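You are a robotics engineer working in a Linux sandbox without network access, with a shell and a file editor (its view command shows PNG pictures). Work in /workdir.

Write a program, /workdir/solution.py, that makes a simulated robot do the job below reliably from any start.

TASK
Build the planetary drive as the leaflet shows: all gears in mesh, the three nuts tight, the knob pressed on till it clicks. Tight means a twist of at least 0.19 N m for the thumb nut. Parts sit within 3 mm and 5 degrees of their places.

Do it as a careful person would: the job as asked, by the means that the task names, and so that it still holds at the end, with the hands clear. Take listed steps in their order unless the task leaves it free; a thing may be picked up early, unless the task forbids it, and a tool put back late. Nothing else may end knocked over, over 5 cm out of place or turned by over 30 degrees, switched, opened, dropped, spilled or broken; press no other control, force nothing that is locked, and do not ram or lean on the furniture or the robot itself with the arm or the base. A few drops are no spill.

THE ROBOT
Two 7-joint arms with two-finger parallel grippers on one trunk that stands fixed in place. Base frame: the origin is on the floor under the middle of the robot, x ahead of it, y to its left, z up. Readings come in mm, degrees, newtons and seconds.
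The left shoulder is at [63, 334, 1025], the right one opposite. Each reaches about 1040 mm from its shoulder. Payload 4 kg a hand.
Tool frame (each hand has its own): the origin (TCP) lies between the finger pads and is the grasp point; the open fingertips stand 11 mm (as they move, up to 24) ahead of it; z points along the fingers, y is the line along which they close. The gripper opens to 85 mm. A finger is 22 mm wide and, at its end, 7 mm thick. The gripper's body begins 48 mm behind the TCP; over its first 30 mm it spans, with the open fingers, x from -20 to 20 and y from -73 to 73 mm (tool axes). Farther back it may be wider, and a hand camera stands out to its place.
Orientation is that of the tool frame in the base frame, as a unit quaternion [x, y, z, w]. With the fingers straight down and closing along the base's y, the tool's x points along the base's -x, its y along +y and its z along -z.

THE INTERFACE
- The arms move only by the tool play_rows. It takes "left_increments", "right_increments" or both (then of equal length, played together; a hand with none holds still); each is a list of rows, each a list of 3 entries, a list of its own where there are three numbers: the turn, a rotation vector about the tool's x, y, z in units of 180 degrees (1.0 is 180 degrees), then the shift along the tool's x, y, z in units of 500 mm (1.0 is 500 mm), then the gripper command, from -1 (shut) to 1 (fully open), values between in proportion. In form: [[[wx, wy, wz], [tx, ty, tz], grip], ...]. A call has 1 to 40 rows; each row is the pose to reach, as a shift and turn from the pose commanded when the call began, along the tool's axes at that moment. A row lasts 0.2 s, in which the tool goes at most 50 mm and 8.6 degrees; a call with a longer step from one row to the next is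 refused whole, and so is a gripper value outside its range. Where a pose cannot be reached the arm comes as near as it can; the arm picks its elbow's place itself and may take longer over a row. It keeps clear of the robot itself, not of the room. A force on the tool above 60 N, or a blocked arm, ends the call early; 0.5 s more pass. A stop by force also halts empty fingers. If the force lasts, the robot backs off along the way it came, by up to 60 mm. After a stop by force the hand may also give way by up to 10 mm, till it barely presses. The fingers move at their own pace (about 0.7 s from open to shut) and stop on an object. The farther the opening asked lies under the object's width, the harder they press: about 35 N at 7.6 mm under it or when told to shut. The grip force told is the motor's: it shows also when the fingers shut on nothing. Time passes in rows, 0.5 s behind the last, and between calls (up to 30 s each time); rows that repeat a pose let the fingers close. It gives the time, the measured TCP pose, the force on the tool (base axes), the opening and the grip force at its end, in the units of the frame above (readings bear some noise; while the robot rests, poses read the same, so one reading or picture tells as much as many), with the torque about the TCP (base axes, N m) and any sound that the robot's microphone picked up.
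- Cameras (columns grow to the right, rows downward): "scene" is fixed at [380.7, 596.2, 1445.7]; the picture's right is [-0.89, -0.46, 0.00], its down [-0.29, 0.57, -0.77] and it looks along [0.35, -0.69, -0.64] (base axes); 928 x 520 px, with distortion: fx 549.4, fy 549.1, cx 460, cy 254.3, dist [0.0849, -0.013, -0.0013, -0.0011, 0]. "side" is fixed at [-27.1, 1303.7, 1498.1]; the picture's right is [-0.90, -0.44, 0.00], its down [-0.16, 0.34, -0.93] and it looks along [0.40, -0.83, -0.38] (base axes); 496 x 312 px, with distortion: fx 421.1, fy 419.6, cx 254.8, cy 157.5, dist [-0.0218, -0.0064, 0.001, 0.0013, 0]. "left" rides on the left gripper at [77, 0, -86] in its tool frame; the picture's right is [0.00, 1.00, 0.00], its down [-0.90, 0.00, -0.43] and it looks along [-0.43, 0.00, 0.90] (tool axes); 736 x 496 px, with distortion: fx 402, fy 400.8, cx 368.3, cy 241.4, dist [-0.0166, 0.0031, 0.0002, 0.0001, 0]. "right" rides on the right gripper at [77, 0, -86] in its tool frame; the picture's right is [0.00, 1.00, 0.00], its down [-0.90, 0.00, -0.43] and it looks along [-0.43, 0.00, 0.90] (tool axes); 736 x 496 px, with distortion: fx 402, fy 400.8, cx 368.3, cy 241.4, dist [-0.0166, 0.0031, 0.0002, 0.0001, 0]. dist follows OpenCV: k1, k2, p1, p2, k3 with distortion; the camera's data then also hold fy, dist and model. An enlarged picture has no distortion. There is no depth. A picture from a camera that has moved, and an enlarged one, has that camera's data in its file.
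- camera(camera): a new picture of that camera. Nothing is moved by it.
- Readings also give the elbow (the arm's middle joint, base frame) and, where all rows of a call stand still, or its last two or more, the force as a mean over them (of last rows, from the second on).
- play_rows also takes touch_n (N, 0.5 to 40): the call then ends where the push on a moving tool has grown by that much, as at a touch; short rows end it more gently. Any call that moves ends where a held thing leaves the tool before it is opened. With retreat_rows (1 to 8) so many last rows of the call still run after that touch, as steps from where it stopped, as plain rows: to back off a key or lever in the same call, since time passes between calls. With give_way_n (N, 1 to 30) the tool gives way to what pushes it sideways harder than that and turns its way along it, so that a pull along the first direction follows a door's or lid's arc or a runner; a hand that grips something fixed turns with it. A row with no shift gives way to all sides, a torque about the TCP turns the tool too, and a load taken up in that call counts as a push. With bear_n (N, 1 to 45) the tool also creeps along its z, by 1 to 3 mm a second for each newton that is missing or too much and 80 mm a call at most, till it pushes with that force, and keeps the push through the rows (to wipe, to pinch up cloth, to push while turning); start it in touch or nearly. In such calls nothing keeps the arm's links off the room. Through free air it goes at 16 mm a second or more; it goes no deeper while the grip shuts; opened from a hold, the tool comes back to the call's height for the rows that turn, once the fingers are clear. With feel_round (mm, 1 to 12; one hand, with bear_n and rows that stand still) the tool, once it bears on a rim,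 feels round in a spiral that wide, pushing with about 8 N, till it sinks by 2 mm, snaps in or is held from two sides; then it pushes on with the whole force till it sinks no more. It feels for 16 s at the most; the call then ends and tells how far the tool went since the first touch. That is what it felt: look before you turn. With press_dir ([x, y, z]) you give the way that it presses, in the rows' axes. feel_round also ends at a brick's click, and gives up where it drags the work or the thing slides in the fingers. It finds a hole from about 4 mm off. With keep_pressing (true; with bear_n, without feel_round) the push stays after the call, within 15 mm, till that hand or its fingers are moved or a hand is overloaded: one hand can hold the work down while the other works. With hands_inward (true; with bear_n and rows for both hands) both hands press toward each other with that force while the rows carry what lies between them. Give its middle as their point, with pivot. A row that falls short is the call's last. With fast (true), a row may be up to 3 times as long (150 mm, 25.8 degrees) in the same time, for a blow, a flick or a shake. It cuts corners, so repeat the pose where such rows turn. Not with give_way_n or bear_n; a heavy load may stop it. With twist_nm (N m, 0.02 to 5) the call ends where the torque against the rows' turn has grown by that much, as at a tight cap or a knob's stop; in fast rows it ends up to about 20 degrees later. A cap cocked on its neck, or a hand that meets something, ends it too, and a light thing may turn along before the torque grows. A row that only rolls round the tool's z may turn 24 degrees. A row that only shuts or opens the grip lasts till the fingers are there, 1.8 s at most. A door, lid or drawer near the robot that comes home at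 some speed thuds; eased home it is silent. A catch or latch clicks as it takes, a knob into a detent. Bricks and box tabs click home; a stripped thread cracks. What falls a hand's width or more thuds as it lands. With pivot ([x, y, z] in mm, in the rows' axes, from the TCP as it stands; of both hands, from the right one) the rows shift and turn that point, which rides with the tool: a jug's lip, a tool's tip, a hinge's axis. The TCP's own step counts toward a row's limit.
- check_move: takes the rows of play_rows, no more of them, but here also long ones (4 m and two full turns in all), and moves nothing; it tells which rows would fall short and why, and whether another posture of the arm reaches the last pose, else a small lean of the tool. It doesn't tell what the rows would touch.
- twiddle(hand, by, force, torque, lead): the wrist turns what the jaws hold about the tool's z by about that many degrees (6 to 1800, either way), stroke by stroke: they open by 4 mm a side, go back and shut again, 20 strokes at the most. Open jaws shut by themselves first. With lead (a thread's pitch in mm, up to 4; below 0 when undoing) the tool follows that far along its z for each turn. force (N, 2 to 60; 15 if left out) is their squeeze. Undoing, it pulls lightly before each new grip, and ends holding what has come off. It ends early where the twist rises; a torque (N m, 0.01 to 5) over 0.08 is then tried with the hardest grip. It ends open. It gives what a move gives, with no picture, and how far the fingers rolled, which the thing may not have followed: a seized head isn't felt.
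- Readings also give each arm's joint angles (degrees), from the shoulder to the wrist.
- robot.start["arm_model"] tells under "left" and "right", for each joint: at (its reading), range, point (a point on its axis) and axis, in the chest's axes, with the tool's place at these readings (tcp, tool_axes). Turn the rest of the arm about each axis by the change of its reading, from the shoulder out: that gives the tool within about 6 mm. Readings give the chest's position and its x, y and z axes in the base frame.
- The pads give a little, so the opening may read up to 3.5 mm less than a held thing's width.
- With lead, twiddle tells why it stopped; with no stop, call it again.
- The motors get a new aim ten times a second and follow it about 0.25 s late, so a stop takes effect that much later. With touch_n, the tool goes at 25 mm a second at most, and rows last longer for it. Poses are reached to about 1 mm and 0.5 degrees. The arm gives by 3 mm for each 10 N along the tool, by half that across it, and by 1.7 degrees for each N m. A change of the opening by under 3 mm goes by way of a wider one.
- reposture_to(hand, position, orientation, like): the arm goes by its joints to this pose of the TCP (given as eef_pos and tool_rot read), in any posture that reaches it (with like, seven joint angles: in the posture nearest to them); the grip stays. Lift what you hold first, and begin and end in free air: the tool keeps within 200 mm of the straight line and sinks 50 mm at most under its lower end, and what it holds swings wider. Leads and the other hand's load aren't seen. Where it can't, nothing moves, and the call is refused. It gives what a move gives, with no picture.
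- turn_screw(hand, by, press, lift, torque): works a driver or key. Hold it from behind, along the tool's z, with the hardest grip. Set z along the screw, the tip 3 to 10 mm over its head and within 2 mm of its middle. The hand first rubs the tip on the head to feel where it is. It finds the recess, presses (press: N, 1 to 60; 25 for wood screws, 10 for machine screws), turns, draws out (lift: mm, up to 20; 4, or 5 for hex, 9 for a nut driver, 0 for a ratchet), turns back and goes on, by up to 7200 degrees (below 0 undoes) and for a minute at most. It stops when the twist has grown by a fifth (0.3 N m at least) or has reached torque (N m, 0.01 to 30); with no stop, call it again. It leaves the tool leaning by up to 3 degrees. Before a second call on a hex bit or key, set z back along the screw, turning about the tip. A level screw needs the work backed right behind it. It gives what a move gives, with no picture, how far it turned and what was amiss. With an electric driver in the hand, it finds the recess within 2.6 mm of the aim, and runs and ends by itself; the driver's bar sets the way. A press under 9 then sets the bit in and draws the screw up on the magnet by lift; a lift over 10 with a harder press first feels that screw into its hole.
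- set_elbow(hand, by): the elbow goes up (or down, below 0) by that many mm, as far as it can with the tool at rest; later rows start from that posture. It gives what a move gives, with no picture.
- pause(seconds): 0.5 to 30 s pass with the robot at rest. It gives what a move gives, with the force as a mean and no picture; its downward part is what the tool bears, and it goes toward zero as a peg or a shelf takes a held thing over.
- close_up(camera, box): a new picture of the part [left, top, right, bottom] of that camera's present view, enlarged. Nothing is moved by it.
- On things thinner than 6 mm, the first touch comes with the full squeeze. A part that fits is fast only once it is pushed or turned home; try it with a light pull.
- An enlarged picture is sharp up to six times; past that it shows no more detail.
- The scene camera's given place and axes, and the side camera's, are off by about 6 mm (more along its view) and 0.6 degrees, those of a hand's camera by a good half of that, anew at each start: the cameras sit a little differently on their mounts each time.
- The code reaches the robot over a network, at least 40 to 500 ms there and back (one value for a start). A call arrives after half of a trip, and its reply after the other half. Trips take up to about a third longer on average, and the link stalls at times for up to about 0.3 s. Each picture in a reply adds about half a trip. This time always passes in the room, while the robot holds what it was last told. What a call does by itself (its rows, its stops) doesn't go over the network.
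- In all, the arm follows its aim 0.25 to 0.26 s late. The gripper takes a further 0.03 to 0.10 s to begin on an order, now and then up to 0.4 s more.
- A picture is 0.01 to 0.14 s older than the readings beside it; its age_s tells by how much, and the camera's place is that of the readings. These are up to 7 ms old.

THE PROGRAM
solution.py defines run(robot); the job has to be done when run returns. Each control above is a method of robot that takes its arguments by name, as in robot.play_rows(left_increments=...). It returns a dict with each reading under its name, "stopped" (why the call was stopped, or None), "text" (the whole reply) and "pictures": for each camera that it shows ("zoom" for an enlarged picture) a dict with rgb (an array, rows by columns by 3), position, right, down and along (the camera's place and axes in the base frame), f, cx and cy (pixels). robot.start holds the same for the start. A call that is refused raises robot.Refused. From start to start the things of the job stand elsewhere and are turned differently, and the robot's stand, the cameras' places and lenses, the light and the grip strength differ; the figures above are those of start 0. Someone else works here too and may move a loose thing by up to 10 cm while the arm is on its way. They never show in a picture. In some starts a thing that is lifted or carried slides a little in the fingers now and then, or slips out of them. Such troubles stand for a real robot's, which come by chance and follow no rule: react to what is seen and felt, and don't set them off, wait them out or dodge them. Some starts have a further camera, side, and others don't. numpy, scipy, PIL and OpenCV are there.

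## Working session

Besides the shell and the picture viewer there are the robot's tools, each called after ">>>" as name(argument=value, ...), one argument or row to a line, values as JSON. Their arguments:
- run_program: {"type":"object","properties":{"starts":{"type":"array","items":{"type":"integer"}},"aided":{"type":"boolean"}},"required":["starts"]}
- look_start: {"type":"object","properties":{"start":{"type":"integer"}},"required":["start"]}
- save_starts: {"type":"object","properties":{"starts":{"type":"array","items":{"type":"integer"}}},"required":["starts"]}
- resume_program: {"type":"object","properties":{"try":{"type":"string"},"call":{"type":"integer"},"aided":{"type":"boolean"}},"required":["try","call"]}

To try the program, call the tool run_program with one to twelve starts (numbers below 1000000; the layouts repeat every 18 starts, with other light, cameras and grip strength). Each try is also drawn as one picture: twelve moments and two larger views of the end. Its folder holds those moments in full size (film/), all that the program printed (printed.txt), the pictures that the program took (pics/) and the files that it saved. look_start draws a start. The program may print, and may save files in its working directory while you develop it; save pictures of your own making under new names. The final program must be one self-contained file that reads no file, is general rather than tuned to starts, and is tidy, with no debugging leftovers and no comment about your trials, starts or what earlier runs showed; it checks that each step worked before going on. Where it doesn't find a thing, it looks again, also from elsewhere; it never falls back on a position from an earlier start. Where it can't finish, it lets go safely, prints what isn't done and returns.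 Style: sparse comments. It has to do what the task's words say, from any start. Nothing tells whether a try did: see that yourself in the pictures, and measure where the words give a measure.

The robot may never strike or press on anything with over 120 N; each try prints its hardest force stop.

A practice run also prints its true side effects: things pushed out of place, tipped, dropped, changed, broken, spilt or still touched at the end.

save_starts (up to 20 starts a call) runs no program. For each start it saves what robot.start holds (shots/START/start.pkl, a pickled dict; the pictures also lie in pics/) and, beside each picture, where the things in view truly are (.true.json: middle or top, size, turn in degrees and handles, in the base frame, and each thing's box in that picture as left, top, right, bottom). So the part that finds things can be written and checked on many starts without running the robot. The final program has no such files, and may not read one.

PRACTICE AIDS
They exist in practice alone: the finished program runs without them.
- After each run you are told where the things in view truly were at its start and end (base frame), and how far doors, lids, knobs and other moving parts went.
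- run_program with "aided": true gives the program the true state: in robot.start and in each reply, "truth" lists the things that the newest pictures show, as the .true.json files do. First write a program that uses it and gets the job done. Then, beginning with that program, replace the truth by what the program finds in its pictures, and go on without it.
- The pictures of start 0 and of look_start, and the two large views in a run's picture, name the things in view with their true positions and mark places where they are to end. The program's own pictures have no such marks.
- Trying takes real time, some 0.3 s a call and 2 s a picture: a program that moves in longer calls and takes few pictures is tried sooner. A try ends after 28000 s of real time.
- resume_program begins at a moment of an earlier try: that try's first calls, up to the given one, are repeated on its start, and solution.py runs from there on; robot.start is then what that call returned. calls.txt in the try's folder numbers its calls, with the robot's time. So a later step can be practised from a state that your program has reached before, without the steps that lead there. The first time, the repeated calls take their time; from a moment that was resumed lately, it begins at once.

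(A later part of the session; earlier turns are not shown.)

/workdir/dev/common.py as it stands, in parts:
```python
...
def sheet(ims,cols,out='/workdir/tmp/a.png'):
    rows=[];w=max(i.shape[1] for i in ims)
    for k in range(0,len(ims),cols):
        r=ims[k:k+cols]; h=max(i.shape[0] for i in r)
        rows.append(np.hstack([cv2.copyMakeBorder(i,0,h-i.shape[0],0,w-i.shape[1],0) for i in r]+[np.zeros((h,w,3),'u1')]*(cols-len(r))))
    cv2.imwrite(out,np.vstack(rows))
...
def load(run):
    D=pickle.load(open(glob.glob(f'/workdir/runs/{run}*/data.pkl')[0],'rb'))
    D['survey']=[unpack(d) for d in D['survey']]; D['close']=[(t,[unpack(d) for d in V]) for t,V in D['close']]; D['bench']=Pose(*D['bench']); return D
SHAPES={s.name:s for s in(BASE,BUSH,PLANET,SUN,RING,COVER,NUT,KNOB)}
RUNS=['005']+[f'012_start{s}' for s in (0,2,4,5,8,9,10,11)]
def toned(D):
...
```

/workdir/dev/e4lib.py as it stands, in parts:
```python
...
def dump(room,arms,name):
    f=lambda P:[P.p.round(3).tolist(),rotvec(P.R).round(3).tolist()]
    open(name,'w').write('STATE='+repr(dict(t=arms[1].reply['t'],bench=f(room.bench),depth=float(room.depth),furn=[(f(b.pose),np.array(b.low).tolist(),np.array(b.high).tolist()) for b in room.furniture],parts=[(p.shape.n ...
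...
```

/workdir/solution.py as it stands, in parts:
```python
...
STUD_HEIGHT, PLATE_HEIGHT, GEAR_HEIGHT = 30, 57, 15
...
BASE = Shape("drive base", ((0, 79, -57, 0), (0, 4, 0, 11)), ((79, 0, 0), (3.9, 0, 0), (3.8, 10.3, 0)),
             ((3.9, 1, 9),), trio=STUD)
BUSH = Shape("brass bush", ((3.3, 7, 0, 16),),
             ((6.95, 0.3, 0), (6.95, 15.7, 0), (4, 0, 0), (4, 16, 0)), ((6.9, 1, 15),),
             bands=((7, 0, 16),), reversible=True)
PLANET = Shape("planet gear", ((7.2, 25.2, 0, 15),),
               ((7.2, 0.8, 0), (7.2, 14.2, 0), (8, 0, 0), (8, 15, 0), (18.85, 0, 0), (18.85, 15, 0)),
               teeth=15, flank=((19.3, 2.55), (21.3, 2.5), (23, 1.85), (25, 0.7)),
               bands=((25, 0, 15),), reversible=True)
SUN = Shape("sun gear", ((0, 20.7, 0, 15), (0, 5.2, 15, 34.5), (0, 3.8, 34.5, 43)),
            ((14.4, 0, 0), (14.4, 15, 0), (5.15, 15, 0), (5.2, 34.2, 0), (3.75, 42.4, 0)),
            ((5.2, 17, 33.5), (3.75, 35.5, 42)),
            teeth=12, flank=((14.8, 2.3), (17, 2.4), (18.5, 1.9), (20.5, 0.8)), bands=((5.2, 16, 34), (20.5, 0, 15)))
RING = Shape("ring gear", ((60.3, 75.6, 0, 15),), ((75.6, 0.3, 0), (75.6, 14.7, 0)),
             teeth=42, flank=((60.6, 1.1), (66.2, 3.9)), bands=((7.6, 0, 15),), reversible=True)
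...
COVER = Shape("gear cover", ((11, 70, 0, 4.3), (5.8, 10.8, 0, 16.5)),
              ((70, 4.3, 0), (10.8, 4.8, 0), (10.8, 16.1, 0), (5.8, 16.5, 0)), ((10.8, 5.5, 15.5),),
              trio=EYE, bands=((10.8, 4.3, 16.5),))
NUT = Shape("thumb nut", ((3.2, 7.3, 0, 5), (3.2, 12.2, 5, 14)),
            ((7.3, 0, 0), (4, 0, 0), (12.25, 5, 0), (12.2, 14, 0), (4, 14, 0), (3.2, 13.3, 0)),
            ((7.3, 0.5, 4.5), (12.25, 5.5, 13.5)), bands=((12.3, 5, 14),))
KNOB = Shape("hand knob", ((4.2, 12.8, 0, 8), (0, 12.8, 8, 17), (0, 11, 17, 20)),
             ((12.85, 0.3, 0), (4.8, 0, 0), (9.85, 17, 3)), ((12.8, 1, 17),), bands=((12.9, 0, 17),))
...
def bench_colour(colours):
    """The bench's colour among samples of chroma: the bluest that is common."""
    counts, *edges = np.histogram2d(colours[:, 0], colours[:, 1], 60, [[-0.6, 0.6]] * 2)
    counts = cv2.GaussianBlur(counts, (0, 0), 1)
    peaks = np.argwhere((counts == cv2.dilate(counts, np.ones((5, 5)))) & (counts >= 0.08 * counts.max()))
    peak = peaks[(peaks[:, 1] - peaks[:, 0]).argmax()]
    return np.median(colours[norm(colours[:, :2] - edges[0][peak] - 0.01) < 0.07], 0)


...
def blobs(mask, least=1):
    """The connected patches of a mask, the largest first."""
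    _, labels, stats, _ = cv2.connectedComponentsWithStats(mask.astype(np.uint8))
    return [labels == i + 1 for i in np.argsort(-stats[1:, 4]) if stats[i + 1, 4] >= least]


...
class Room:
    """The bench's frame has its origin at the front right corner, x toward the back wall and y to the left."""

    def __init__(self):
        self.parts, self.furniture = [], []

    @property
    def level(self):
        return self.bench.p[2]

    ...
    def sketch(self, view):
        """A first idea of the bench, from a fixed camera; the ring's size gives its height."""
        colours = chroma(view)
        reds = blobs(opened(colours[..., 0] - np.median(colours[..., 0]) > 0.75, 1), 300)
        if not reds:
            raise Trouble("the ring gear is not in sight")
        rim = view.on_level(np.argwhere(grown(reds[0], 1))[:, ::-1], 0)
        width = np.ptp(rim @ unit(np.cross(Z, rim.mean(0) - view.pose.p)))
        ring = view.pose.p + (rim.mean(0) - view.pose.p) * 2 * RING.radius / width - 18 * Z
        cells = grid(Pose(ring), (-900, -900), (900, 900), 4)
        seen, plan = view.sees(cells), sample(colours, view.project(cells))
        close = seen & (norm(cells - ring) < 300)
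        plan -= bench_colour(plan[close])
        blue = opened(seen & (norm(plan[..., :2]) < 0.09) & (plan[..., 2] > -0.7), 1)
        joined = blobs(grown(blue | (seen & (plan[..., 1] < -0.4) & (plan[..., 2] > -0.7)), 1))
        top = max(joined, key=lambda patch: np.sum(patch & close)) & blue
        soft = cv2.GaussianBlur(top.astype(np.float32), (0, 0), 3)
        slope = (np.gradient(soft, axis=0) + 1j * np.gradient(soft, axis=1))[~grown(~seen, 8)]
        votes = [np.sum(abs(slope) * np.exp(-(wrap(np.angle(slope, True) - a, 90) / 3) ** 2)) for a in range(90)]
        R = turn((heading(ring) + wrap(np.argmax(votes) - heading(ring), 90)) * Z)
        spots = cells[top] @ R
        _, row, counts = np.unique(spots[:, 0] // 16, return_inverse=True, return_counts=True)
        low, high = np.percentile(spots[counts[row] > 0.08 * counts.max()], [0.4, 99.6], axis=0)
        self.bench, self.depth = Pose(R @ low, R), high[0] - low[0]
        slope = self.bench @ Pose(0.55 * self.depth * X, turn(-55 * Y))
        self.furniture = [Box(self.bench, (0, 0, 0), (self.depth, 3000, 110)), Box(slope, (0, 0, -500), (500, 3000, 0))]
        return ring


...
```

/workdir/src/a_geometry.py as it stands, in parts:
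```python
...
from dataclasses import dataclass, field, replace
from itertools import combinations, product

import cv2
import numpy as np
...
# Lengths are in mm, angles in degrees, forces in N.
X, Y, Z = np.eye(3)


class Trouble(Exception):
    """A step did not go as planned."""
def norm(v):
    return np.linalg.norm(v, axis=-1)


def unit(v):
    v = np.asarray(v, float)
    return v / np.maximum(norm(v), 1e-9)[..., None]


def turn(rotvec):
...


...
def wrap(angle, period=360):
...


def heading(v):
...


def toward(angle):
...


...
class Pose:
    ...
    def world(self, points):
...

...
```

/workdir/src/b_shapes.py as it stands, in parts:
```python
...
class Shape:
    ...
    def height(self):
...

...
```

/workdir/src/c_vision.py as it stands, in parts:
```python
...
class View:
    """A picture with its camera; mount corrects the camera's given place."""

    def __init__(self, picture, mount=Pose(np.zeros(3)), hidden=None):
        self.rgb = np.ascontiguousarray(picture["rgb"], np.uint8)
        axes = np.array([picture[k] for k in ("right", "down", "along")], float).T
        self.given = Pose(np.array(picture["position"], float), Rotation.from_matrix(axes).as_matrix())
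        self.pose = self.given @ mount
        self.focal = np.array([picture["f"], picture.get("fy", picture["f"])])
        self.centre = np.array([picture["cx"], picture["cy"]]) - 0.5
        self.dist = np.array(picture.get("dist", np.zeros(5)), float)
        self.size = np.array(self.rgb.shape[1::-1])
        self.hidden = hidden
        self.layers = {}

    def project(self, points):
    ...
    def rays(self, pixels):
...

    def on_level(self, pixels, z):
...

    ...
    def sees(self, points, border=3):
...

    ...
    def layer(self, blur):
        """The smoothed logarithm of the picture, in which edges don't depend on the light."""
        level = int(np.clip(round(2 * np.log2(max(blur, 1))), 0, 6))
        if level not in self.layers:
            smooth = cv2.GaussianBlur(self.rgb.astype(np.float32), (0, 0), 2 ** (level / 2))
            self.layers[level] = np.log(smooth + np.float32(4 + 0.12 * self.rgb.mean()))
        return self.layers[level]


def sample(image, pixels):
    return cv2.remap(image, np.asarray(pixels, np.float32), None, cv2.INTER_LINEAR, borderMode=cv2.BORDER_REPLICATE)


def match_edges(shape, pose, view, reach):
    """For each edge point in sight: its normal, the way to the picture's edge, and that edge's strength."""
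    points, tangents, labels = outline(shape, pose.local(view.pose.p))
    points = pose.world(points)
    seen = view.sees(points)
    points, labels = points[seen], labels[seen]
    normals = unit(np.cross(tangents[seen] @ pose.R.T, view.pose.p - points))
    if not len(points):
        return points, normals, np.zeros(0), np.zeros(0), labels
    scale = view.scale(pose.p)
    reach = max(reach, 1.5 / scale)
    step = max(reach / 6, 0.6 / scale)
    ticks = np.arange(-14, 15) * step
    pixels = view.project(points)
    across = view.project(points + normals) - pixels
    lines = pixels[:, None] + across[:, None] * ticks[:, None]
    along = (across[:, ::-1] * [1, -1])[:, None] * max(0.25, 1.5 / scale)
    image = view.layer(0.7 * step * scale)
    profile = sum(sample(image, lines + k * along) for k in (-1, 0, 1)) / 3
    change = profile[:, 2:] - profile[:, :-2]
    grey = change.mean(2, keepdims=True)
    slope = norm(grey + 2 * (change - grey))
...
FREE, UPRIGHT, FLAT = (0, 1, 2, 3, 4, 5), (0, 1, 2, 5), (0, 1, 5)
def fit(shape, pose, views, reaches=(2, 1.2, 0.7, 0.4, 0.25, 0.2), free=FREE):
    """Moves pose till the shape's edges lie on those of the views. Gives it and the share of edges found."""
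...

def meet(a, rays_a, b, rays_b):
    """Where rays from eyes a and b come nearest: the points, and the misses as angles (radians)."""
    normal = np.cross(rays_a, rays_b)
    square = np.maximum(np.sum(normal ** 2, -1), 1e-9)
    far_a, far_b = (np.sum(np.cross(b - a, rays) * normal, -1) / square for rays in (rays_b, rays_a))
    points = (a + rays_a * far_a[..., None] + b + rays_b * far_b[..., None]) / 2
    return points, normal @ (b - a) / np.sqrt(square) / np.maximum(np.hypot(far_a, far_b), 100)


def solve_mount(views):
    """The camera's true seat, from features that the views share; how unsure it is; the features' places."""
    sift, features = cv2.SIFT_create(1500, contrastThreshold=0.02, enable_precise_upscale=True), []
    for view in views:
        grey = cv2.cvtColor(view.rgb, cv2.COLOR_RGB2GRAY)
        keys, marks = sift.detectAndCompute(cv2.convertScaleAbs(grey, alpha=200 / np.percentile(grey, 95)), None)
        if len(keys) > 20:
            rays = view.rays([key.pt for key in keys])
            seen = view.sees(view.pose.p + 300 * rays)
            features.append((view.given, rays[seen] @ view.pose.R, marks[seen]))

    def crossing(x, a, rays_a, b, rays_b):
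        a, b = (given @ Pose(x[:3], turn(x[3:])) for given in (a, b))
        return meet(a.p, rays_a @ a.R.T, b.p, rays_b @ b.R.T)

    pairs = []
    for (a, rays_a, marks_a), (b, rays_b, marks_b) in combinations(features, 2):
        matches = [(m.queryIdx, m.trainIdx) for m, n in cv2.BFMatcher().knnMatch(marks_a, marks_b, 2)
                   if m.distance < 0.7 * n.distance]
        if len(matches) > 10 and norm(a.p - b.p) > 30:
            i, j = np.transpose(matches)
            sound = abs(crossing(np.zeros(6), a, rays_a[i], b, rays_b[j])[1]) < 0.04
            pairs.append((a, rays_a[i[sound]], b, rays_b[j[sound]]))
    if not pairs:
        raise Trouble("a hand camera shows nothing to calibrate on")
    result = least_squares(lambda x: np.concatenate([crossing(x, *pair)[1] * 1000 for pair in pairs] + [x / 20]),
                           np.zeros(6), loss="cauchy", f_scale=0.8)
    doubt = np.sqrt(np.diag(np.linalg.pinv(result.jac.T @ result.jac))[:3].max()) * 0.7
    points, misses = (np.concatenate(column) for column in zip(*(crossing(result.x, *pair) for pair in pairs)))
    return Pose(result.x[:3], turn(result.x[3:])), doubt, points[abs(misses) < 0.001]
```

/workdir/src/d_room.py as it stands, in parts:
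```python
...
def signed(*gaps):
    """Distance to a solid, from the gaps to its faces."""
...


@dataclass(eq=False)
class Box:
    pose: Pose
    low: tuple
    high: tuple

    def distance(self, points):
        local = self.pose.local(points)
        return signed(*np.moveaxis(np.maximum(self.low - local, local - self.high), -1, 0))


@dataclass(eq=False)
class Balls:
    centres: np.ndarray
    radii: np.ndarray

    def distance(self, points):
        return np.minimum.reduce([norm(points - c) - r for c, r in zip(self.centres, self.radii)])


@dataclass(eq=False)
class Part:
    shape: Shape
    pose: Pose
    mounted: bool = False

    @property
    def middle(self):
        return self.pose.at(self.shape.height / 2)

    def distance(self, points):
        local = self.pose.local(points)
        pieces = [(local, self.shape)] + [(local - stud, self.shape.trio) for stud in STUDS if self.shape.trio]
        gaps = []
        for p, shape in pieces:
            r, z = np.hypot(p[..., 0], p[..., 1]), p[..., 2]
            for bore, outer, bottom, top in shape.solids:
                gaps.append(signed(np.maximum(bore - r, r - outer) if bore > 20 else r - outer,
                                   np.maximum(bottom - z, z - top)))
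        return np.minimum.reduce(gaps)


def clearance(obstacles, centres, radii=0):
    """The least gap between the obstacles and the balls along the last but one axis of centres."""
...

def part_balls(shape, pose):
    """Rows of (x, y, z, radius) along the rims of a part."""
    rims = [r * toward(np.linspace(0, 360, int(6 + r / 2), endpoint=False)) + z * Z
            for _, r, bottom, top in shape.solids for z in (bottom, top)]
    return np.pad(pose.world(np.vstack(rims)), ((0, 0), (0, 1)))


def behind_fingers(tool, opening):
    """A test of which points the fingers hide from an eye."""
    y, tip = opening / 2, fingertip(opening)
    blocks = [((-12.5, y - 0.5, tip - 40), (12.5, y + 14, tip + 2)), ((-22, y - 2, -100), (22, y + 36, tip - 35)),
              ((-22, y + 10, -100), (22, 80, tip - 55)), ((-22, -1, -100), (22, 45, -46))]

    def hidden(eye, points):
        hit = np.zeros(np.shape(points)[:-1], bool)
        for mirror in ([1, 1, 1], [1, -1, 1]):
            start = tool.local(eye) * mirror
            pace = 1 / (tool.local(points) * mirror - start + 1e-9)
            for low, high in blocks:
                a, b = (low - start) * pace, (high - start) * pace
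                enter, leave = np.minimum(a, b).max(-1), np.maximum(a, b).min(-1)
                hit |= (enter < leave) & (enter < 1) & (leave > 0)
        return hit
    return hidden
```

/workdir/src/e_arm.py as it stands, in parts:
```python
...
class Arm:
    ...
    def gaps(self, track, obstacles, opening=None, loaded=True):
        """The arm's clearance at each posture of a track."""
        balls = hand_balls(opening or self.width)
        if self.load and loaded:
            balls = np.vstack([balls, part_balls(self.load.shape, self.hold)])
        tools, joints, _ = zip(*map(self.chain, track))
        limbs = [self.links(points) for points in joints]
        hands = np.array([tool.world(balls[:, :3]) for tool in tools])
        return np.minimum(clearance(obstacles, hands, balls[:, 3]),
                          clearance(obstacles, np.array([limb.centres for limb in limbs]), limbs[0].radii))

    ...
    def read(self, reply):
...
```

```bash
cd /workdir && python3 - <<'EOF'
f='src/c_vision.py'; s=open(f).read()
s=s.replace("def __init__(self, picture, mount=Pose(np.zeros(3)), hidden=None):","def __init__(self, picture, mount=Pose(np.zeros(3)), tone=None):")
s=s.replace('''"""A picture with its camera; mount corrects the camera's given place."""''','''"""A picture with its camera; mount corrects the camera's given place, tone is the bench's colour in it."""''')
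s=s.replace("        self.hidden = hidden\n        self.layers = {}\n","        self.tone, self.hidden, self.layers = tone, None, {}\n")
s=s.replace('''        return self.layers[level]

''','''        return self.layers[level]

    def chroma(self, blur=1):
        """Log ratios red/green and blue/green, which shadows leave alone, and the log brightness."""
        logs = np.log(cv2.GaussianBlur(self.rgb.astype(np.float32), (0, 0), blur) + 3)
        return np.dstack([logs[..., 0] - logs[..., 1], logs[..., 2] - logs[..., 1], logs[..., 1]])

    @cached_property
    def tints(self):
        """A mask for each kind of colour, and one ("any") for all that the fingers leave open."""
        red, blue, light = np.moveaxis(self.chroma() - self.tone, -1, 0)
        bench = (np.hypot(red, blue) < 0.055) & (light > -1.3)
        grey = ~bench & (abs(red - 0.1) < 0.09) & (abs(blue + 0.07) < 0.1)
        masks = dict(bench=bench, wood=(abs(red - 0.32) < 0.11) & (abs(blue + 0.4) < 0.1), grey=grey,
                     dark=grey & (light < -0.62), yellow=(blue < -0.55) & (abs(red - 0.3) < 0.3), blue=blue > 0.25,
                     red=red > 0.75, green=(red < -0.2) & (blue < -0.1), any=True)
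        pixels = np.dstack(np.meshgrid(*(np.arange(1.5, n, 4) for n in self.size)))
        free = ~self.hidden(self.pose.p, self.pose.p + 300 * self.rays(pixels)).reshape(pixels.shape[:2])
        free = cv2.resize(free.astype(np.uint8), tuple(self.size))
        return {name: free * mask for name, mask in masks.items()}

    def silhouette(self, hulls):
        mask = np.zeros(self.size[::-1], np.uint8)
        for points in hulls:
            cv2.fillConvexPoly(mask, cv2.convexHull(self.project(points).round().astype(np.int32)), 1)
        return mask

''')
s=s.replace('''"""The camera's true seat, from features that the views share; how unsure it is; the features' places."""''','''"""The camera's true seat, from features that the views share, and how unsure it is."""''')
s=s.replace('''    points, misses = (np.concatenate(column) for column in zip(*(crossing(result.x, *pair) for pair in pairs)))
    return Pose(result.x[:3], turn(result.x[3:])), doubt, points[abs(misses) < 0.001]
''','''    return Pose(result.x[:3], turn(result.x[3:])), doubt
''')
a=s.index('def meet('); b=s.index('def solve_mount')
s=s[:a]+'''def miss(a, rays_a, b, rays_b):
    """By what angle (radians) rays from eyes a and b pass each other."""
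    normal = np.cross(rays_a, rays_b)
    square = np.maximum(np.sum(normal ** 2, -1), 1e-9)
    far_a, far_b = (np.sum(np.cross(b - a, rays) * normal, -1) / square for rays in (rays_b, rays_a))
    return normal @ (b - a) / np.sqrt(square) / np.maximum(np.hypot(far_a, far_b), 100)


'''+s[b:]
s=s.replace("def crossing(","def misses(").replace("return meet(","return miss(").replace("abs(crossing(np.zeros(6), a, rays_a[i], b, rays_b[j])[1])","abs(misses(np.zeros(6), a, rays_a[i], b, rays_b[j]))").replace("crossing(x, *pair)[1] * 1000","misses(x, *pair) * 1000")
open(f,'w').write(s)
f='src/a_geometry.py'; s=open(f).read()
s=s.replace("from itertools","from functools import cached_property\nfrom itertools")
open(f,'w').write(s)
f='src/d_room.py'; s=open(f).read()
a=s.index('@dataclass(eq=False)\nclass Box'); b=s.index('@dataclass(eq=False)\nclass Balls')
s=s[:a]+'''@dataclass(eq=False)
class Box:
    pose: Pose
    low: tuple
    high: tuple
    slope: float = 90   # of the face at low x

    def distance(self, points):
        local = self.pose.local(points)
        x, y, z = np.moveaxis(np.maximum(self.low - local, local - self.high), -1, 0)
        if self.slope < 90:
            a = np.radians(self.slope)
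            return signed(y, np.maximum.reduce([x, z, (local - self.low) @ [-np.sin(a), 0, np.cos(a)]]))
        return signed(x, y, z)

    def hulls(self):
        local = np.array(list(product(*np.linspace(self.low, self.high, 8).T)))
        local[:, 0] = np.maximum(local[:, 0], self.low[0] + (local[:, 2] - self.low[2]) / np.tan(np.radians(self.slope)))
        return [self.pose.world(local)]


'''+s[b:]
s=s.replace('''    mounted: bool = False

    @property
    def middle''','''    doubt: float = 0
    mounted: bool = False

    @property
    def middle''')
s=s.replace('''        return np.minimum.reduce(gaps)


def clearance''','''        return np.minimum.reduce(gaps) - self.doubt

    def hulls(self):
        """For each solid, points along its two rims."""
        return [self.pose.world(np.vstack([r * toward(np.linspace(0, 360, int(12 + r / 2), endpoint=False)) + z * Z
                                           for z in ends])) for _, r, *ends in self.shape.solids]


def clearance''')
a=s.index('def part_balls'); b=s.index('def behind_fingers')
s=s[:a]+s[b:]
open(f,'w').write(s)
f='src/e_arm.py'; s=open(f).read()
s=s.replace("balls = np.vstack([balls, part_balls(self.load.shape, self.hold)])","balls = np.vstack([balls, np.pad(np.vstack(Part(self.load.shape, self.hold).hulls()), ((0, 0), (0, 1)))])")
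open(f,'w').write(s)
EOF
cat > src/f_survey.py <<'EOF'
# ---------------------------------------------------------------- the bench and what lies on it

CELL, WORK_WIDTH = 2, 1020
LEAFLET_SLOPE, LEAFLET_HEIGHT = 60.5, 270


def bench_colour(colours):
    """The bench's colour among samples of chroma: the bluest that is common."""
    counts, *edges = np.histogram2d(colours[:, 0], colours[:, 1], 60, [[-0.6, 0.6]] * 2)
    counts = cv2.GaussianBlur(counts, (0, 0), 1)
    peaks = np.argwhere((counts == cv2.dilate(counts, np.ones((5, 5)))) & (counts >= 0.08 * counts.max()))
    peak = peaks[(peaks[:, 1] - peaks[:, 0]).argmax()]
    return np.median(colours[norm(colours[:, :2] - edges[0][peak] - 0.01) < 0.07], 0)


def disc(radius):
    return cv2.getStructuringElement(cv2.MORPH_ELLIPSE, (2 * int(radius) + 1,) * 2)


def opened(mask, radius):
    return cv2.morphologyEx(mask.astype(np.uint8), cv2.MORPH_OPEN, disc(radius)) > 0


def grown(mask, radius):
    return cv2.dilate(mask.astype(np.uint8), disc(radius)) > 0


def blobs(mask, least=1):
    """The connected patches of a mask, the largest first."""
    _, labels, stats, _ = cv2.connectedComponentsWithStats(mask.astype(np.uint8))
    return [labels == i + 1 for i in np.argsort(-stats[1:, 4]) if stats[i + 1, 4] >= least]


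def grid(frame, low, high, cell):
    u, v = np.meshgrid(*(np.arange(a, b, cell) for a, b in zip(low, high)), indexing="ij")
    return frame.world(np.dstack([u, v, np.zeros_like(u)]))


class Plan:
    """A level seen from above: for each cell and tint, the share of the views that show that tint there."""

    def __init__(self, cells, views, screens=()):
        self.cells, votes = cells, {}
        hulls = [hull for screen in screens for hull in screen.hulls()]
        for view in views:
            pixels = view.project(cells).astype(np.float32)
            free = np.pad(1 - view.silhouette(hulls)[2:-2, 2:-2], 2)
            weight = sample(cv2.erode(free, disc(2)), pixels) * np.maximum(unit(view.pose.p - cells)[..., 2] - 0.6, 0)
            for name, mask in view.tints.items():
                votes[name] = votes.get(name, 0) + weight * sample(mask, pixels)
        self.share = {name: vote / np.maximum(votes["any"], 1e-3) for name, vote in votes.items()}

    def around(self, share, inner, outer):
        """The mean of share over a ring round each cell."""
        ticks = np.arange(-(outer // CELL), outer // CELL + 1) * CELL
        r = np.hypot(*np.meshgrid(ticks, ticks))
        kernel = (r >= inner) & (r <= outer)
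        return cv2.filter2D(share.astype(float), -1, kernel / kernel.sum())

    def peaks(self, response, least, apart):
        while response.max() > least:
            spot = self.cells.reshape(-1, 3)[response.argmax()]
            yield spot
            response = np.where(norm(self.cells - spot) < apart, 0, response)


class Room:
    """The bench's frame has its origin at the front right corner, x toward the back wall and y to the left."""

    def __init__(self):
        self.parts, self.furniture, self.boards = [], [], []

    @property
    def level(self):
        return self.bench.p[2]

    @property
    def open_air(self):
        return self.bench.world([0, 450, 250])

    @property
    def fixtures(self):
        far = 3000
        return [Box(self.bench, (-3, -far, -far), (far, far, 0)), Box(self.bench, (-far,) * 3, (far, -2, far)),
                Box(self.bench, (self.depth, -far, -far), (far,) * 3),
                Box(Pose(np.zeros(3)), (-100, -420, 0), (130, 420, 900))] + self.furniture + self.boards

    def floor(self, point):
        on_board = any(board.distance(np.r_[point[:2], self.level + 4]) < 0 for board in self.boards)
        return self.level + BOARD_HEIGHT * on_board

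    def cells(self, height):
        return grid(self.bench + height * Z, (-50, -50), (self.depth + 50, WORK_WIDTH), CELL)

    def within(self, points, border):
        x, y, _ = np.moveaxis(self.bench.local(points), -1, 0)
        return (x > border) & (x < self.depth - border) & (y > border)

    def sketch(self, view):
        """A first idea of the bench, from a fixed camera; the ring's size gives its height."""
        colours = view.chroma(1.5)
        reds = blobs(opened(colours[..., 0] - np.median(colours[..., 0]) > 0.75, 1), 300)
        if not reds:
            raise Trouble("the ring gear is not in sight")
        rim = view.on_level(np.argwhere(grown(reds[0], 1))[:, ::-1], 0)
        width = np.ptp(rim @ unit(np.cross(Z, rim.mean(0) - view.pose.p)))
        ring = view.pose.p + (rim.mean(0) - view.pose.p) * 2 * RING.radius / width - 18 * Z
        cells = grid(Pose(ring), (-900, -900), (900, 900), 4)
        seen, plan = view.sees(cells), sample(colours, view.project(cells))
        close = seen & (norm(cells - ring) < 300)
        plan -= bench_colour(plan[close])
        blue = opened(seen & (norm(plan[..., :2]) < 0.09) & (plan[..., 2] > -0.7), 1)
        joined = blobs(grown(blue | (seen & (plan[..., 1] < -0.4) & (plan[..., 2] > -0.7)), 1))
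        top = max(joined, key=lambda patch: np.sum(patch & close)) & blue
        soft = cv2.GaussianBlur(top.astype(np.float32), (0, 0), 3)
        slope = (np.gradient(soft, axis=0) + 1j * np.gradient(soft, axis=1))[~grown(~seen, 8)]
        votes = [np.sum(abs(slope) * np.exp(-(wrap(np.angle(slope, True) - a, 90) / 3) ** 2)) for a in range(90)]
        R = turn((heading(ring) + wrap(np.argmax(votes) - heading(ring), 90)) * Z)
        spots = cells[top] @ R
        _, row, counts = np.unique(spots[:, 0] // 16, return_inverse=True, return_counts=True)
        low, high = np.percentile(spots[counts[row] > 0.08 * counts.max()], [0.4, 99.6], axis=0)
        self.bench, self.depth = Pose(R @ low, R), high[0] - low[0]
        self.furniture = [Box(self.bench, (0, 0, 0), (self.depth, 3000, 110)),
                          Box(self.bench, (0.57 * self.depth, 0, 0), (self.depth, 3000, 500), LEAFLET_SLOPE)]

    def find_base(self, views):
        """Finds the drive base, which also tells the bench's height."""
        plan = Plan(self.cells(PLATE_HEIGHT), views)
        grey = plan.share["grey"]
        response = (plan.around(grey, 0, 70) - 0.7 * plan.around(grey, 88, 110)) * self.within(plan.cells, 60)
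        guesses = [Pose(spot + rise * Z) for spot in list(plan.peaks(response, 0.3, 80))[:3] for rise in (-12, 0, 12)]
        plate = replace(BASE, trio=None)
        fits = [fit(plate, guess, views, (14, 9, 6, 4, 2.5, 1.5), UPRIGHT) for guess in guesses]
        pose, score = max(fits, key=second, default=(None, 0))
        if score < 0.3:
            raise Trouble("the drive base is not in sight")
        turns = [pose @ Pose(np.zeros(3), turn(yaw * Z)) for yaw in range(0, 120, 6)]
        pose = max((fit(BASE, guess, views, (2.5, 1.5), UPRIGHT) for guess in turns), key=second)[0]
        self.bench += (pose.p[2] - PLATE_HEIGHT - self.level) * Z
        self.base = Part(BASE, pose, mounted=True)
        self.parts = [self.base]

    def footprint(self, spots, height, slope=90):
        (_, _), _, yaw = cv2.minAreaRect(spots[:, :2].astype(np.float32))
        frame = Pose(self.bench.p, turn((self.bench.yaw + wrap(yaw - self.bench.yaw, 90)) * Z))
        local = frame.local(spots)[:, :2]
        return Box(frame, np.r_[local.min(0) - 1, 0], np.r_[local.max(0) + 1, height], slope)

    def furnish(self, views):
        """Measures the bench's edges, the boards, the leaflets and whatever else stands about."""
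        plan = Plan(self.cells(2), views)
        spots = plan.cells[opened(plan.share["bench"] > 0.4, 2)]

        def profiles(yaw):
            return [np.histogram(v, np.arange(v.min() - 4, v.max() + 6, CELL)) for v in (spots @ turn(yaw * Z)).T[:2]]

        yaw = max(self.bench.yaw + np.arange(-3.9, 4, 0.2),
                  key=lambda yaw: sum(np.sum(np.diff(counts) ** 2.) for counts, _ in profiles(yaw)))
        xs, ys = (edges[:-1][counts > 0.22 * counts.max()] for counts, edges in profiles(yaw))
        R = turn(yaw * Z)
        self.bench, self.depth = Pose(R @ [xs[0], ys[0], self.level], R), np.ptp(xs)

        plan = Plan(self.cells(BOARD_HEIGHT), views)
        share, cells = plan.share, plan.cells
        wood = opened((share["wood"] > 0.4) & self.within(cells, 0), 2)
        self.boards = [self.footprint(cells[patch & wood], BOARD_HEIGHT) for patch in blobs(grown(wood, 7), 3000)]
        solid = (share["bench"] + share["wood"] + share["blue"] + share["red"] < 0.1) & self.within(cells, 4)
        self.furniture = [Box(self.bench, (0, WORK_WIDTH, 0), (self.depth, 3000, 130)),
                          Box(self.bench, (0.57 * self.depth, WORK_WIDTH, 0), (self.depth, 3000, 500), LEAFLET_SLOPE)]
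        for patch in blobs(opened(solid & (self.base.distance(cells) > 4), 8)):
            x, y, _ = self.bench.local(cells[patch]).max(0)
            if share["green"][patch].mean() > 0.4:
                self.furniture.append(self.footprint(cells[patch], 30))
            elif x > self.depth - 70 and patch.sum() * CELL ** 2 > 8000:
                core = opened(patch, 24)
                self.furniture.append(self.footprint(cells[core if core.any() else patch], LEAFLET_HEIGHT, LEAFLET_SLOPE))
            elif y > WORK_WIDTH - 20:
                self.furniture.append(self.footprint(cells[patch], 130))

    def spot_parts(self, views):
        """Adds a rough guess for each thing in the views that looks like a part and isn't known yet."""
        plan = Plan(self.cells(12), views, [self.base] + self.furniture[2:])
        cells, found = plan.cells, []
        free = self.within(cells, 0) & np.all([thing.distance(cells) > 1 for thing in self.furniture], 0)
        for part in self.parts:
            free &= Part(part.shape, part.pose).distance(cells * [1, 1, 0] + (part.pose.p[2] + 1) * Z) > 3
            free &= part.distance(cells) > 3
        for shape in (RING, COVER, PLANET, SUN, BUSH, KNOB, NUT):
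            inner, outer = {RING: (64, 75), COVER: (0, 10), SUN: (0, 18), PLANET: (0, 22)}.get(shape, (0, shape.radius))
            response = plan.around(plan.share[shape.tint] * free, inner, outer)
            poses = [Pose(np.r_[spot[:2], self.floor(spot)]) for spot in plan.peaks(response, 0.35, 1.9 * outer)]
            if shape is COVER:
                fits = [fit(replace(COVER, trio=None), Pose(np.r_[pose.p[:2], self.level + rise]), views, (4, 2.5, 1.5),
                            UPRIGHT) for pose in poses[:6] for rise in (0, BOARD_HEIGHT)]
                poses = [pose for pose, score in sorted(fits, key=second)[-1:] if score > 0.35]
            for pose in poses:
                found.append(Part(shape, pose, doubt=3))
                gap = norm((cells - pose.p)[..., :2])
                free &= (gap > shape.radius + 3) | (gap < inner - 6)
        self.parts += found
        return found


EOF
cat >> src/a_geometry.py <<'EOF'
EOF
python3 - <<'EOF'
f='/workdir/src/a_geometry.py'; s=open(f).read()
s=s.replace("X, Y, Z = np.eye(3)\n","X, Y, Z = np.eye(3)\nsecond = itemgetter(1)\n").replace("from itertools import combinations, product\n","from itertools import combinations, product\nfrom operator import itemgetter\n")
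open(f,'w').write(s)
EOF
cat > dev/an12.py <<'EOF'
exec(open('/workdir/dev/common.py').read())
ims=[]
for run in [RUNS[int(i)] for i in sys.argv[1:]]:
    D=toned(load(run)); r=Room(); r.bench=D['bench']; r.depth=D['depth']; V=D['survey']
    t0=time.time(); r.find_base(V); t1=time.time(); r.furnish(V); t2=time.time(); r.spot_parts(V); t3=time.time()
    tb=[t for t in D['truth'] if t['name']=='drive base'][0]
    print(run,'bench',r.bench.p,round(r.bench.yaw,1),r.depth,'base',r.base.pose.p-tb['centre'],round(wrap(r.base.pose.yaw-tb['yaw']+30,120),1),np.diff([t0,t1,t2,t3]))
    left=r.parts[1:]; out=[]
    for t in D['truth']:
        if t['name'] in SHAPES and t is not tb:
            p=min(left,key=lambda p:norm((p.pose.p-t['centre'])[:2]),default=None); d=norm((p.pose.p-t['centre'])[:2]) if p else 99
            if d<15: left.remove(p)
            if d>3.5 or p.shape.name!=t['name']: out.append((t['name'],p and p.shape.name,int(d)))
        if 'board' in t['name']:
            b=min(r.boards,key=lambda b:b.distance(np.array(t['centre']))); print('   board',(b.pose.world((b.low+b.high)/2)-t['centre'])[:2],(b.high-b.low)[:2],end='')
    print('\n   bad',out,'extra',[(p.shape.name,r.bench.local(p.pose.p).round()[:2].tolist()) for p in left],len(r.boards))
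    c=r.cells(8); pl=Plan(c,V); sh=pl.share
    im=(np.clip(np.dstack([sh['bench']*.6+sh['blue']+sh['grey']*.9-sh['dark']*.5,sh['wood']*.3+sh['yellow']+sh['green']+sh['grey']*.9-sh['dark']*.7,sh['wood']*.5+sh['red']+sh['yellow']+sh['grey']*.9-sh['dark']*.3]),0,1)*255).astype('u1').copy()
    uv=lambda p:((r.bench.local(p)[...,1::-1]+50)/2).round().astype('i4')
    for b in r.furniture[2:]+r.boards: cv2.polylines(im,[uv(b.pose.world([[b.low[0],b.low[1],0],[b.low[0],b.high[1],0],[b.high[0],b.high[1],0],[b.high[0],b.low[1],0]]))],True,(0,0,255) if b.slope<90 else (0,255,0))
    for p in r.parts: cv2.circle(im,tuple(uv(p.pose.p).tolist()),int(p.shape.radius/2+2),(0,255,0))
    ims.append(im[::-1,::-1])
    pickle.dump(dict(bench=(r.bench.p,r.bench.R),depth=r.depth,furn=[(b.pose.p,b.pose.R,b.low,b.high,b.slope) for b in r.furniture],boards=[(b.pose.p,b.pose.R,b.low,b.high,b.slope) for b in r.boards],parts=[(p.shape.name,p.pose.p,p.pose.R) for p in r.parts]),open(f'/workdir/tmp/room_{run}.pkl','wb'))
sheet(ims,3)
EOF
python3 dev/an12.py 0 1 2 3 4 5 6 7 8
```

```text
Traceback (most recent call last):
  File "/workdir/dev/an12.py", line 4, in <module>
    D=toned(load(run)); r=Room(); r.bench=D['bench']; r.depth=D['depth']; V=D['survey']
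  File "<string>", line 45, in toned
NameError: name 'chroma' is not defined
```

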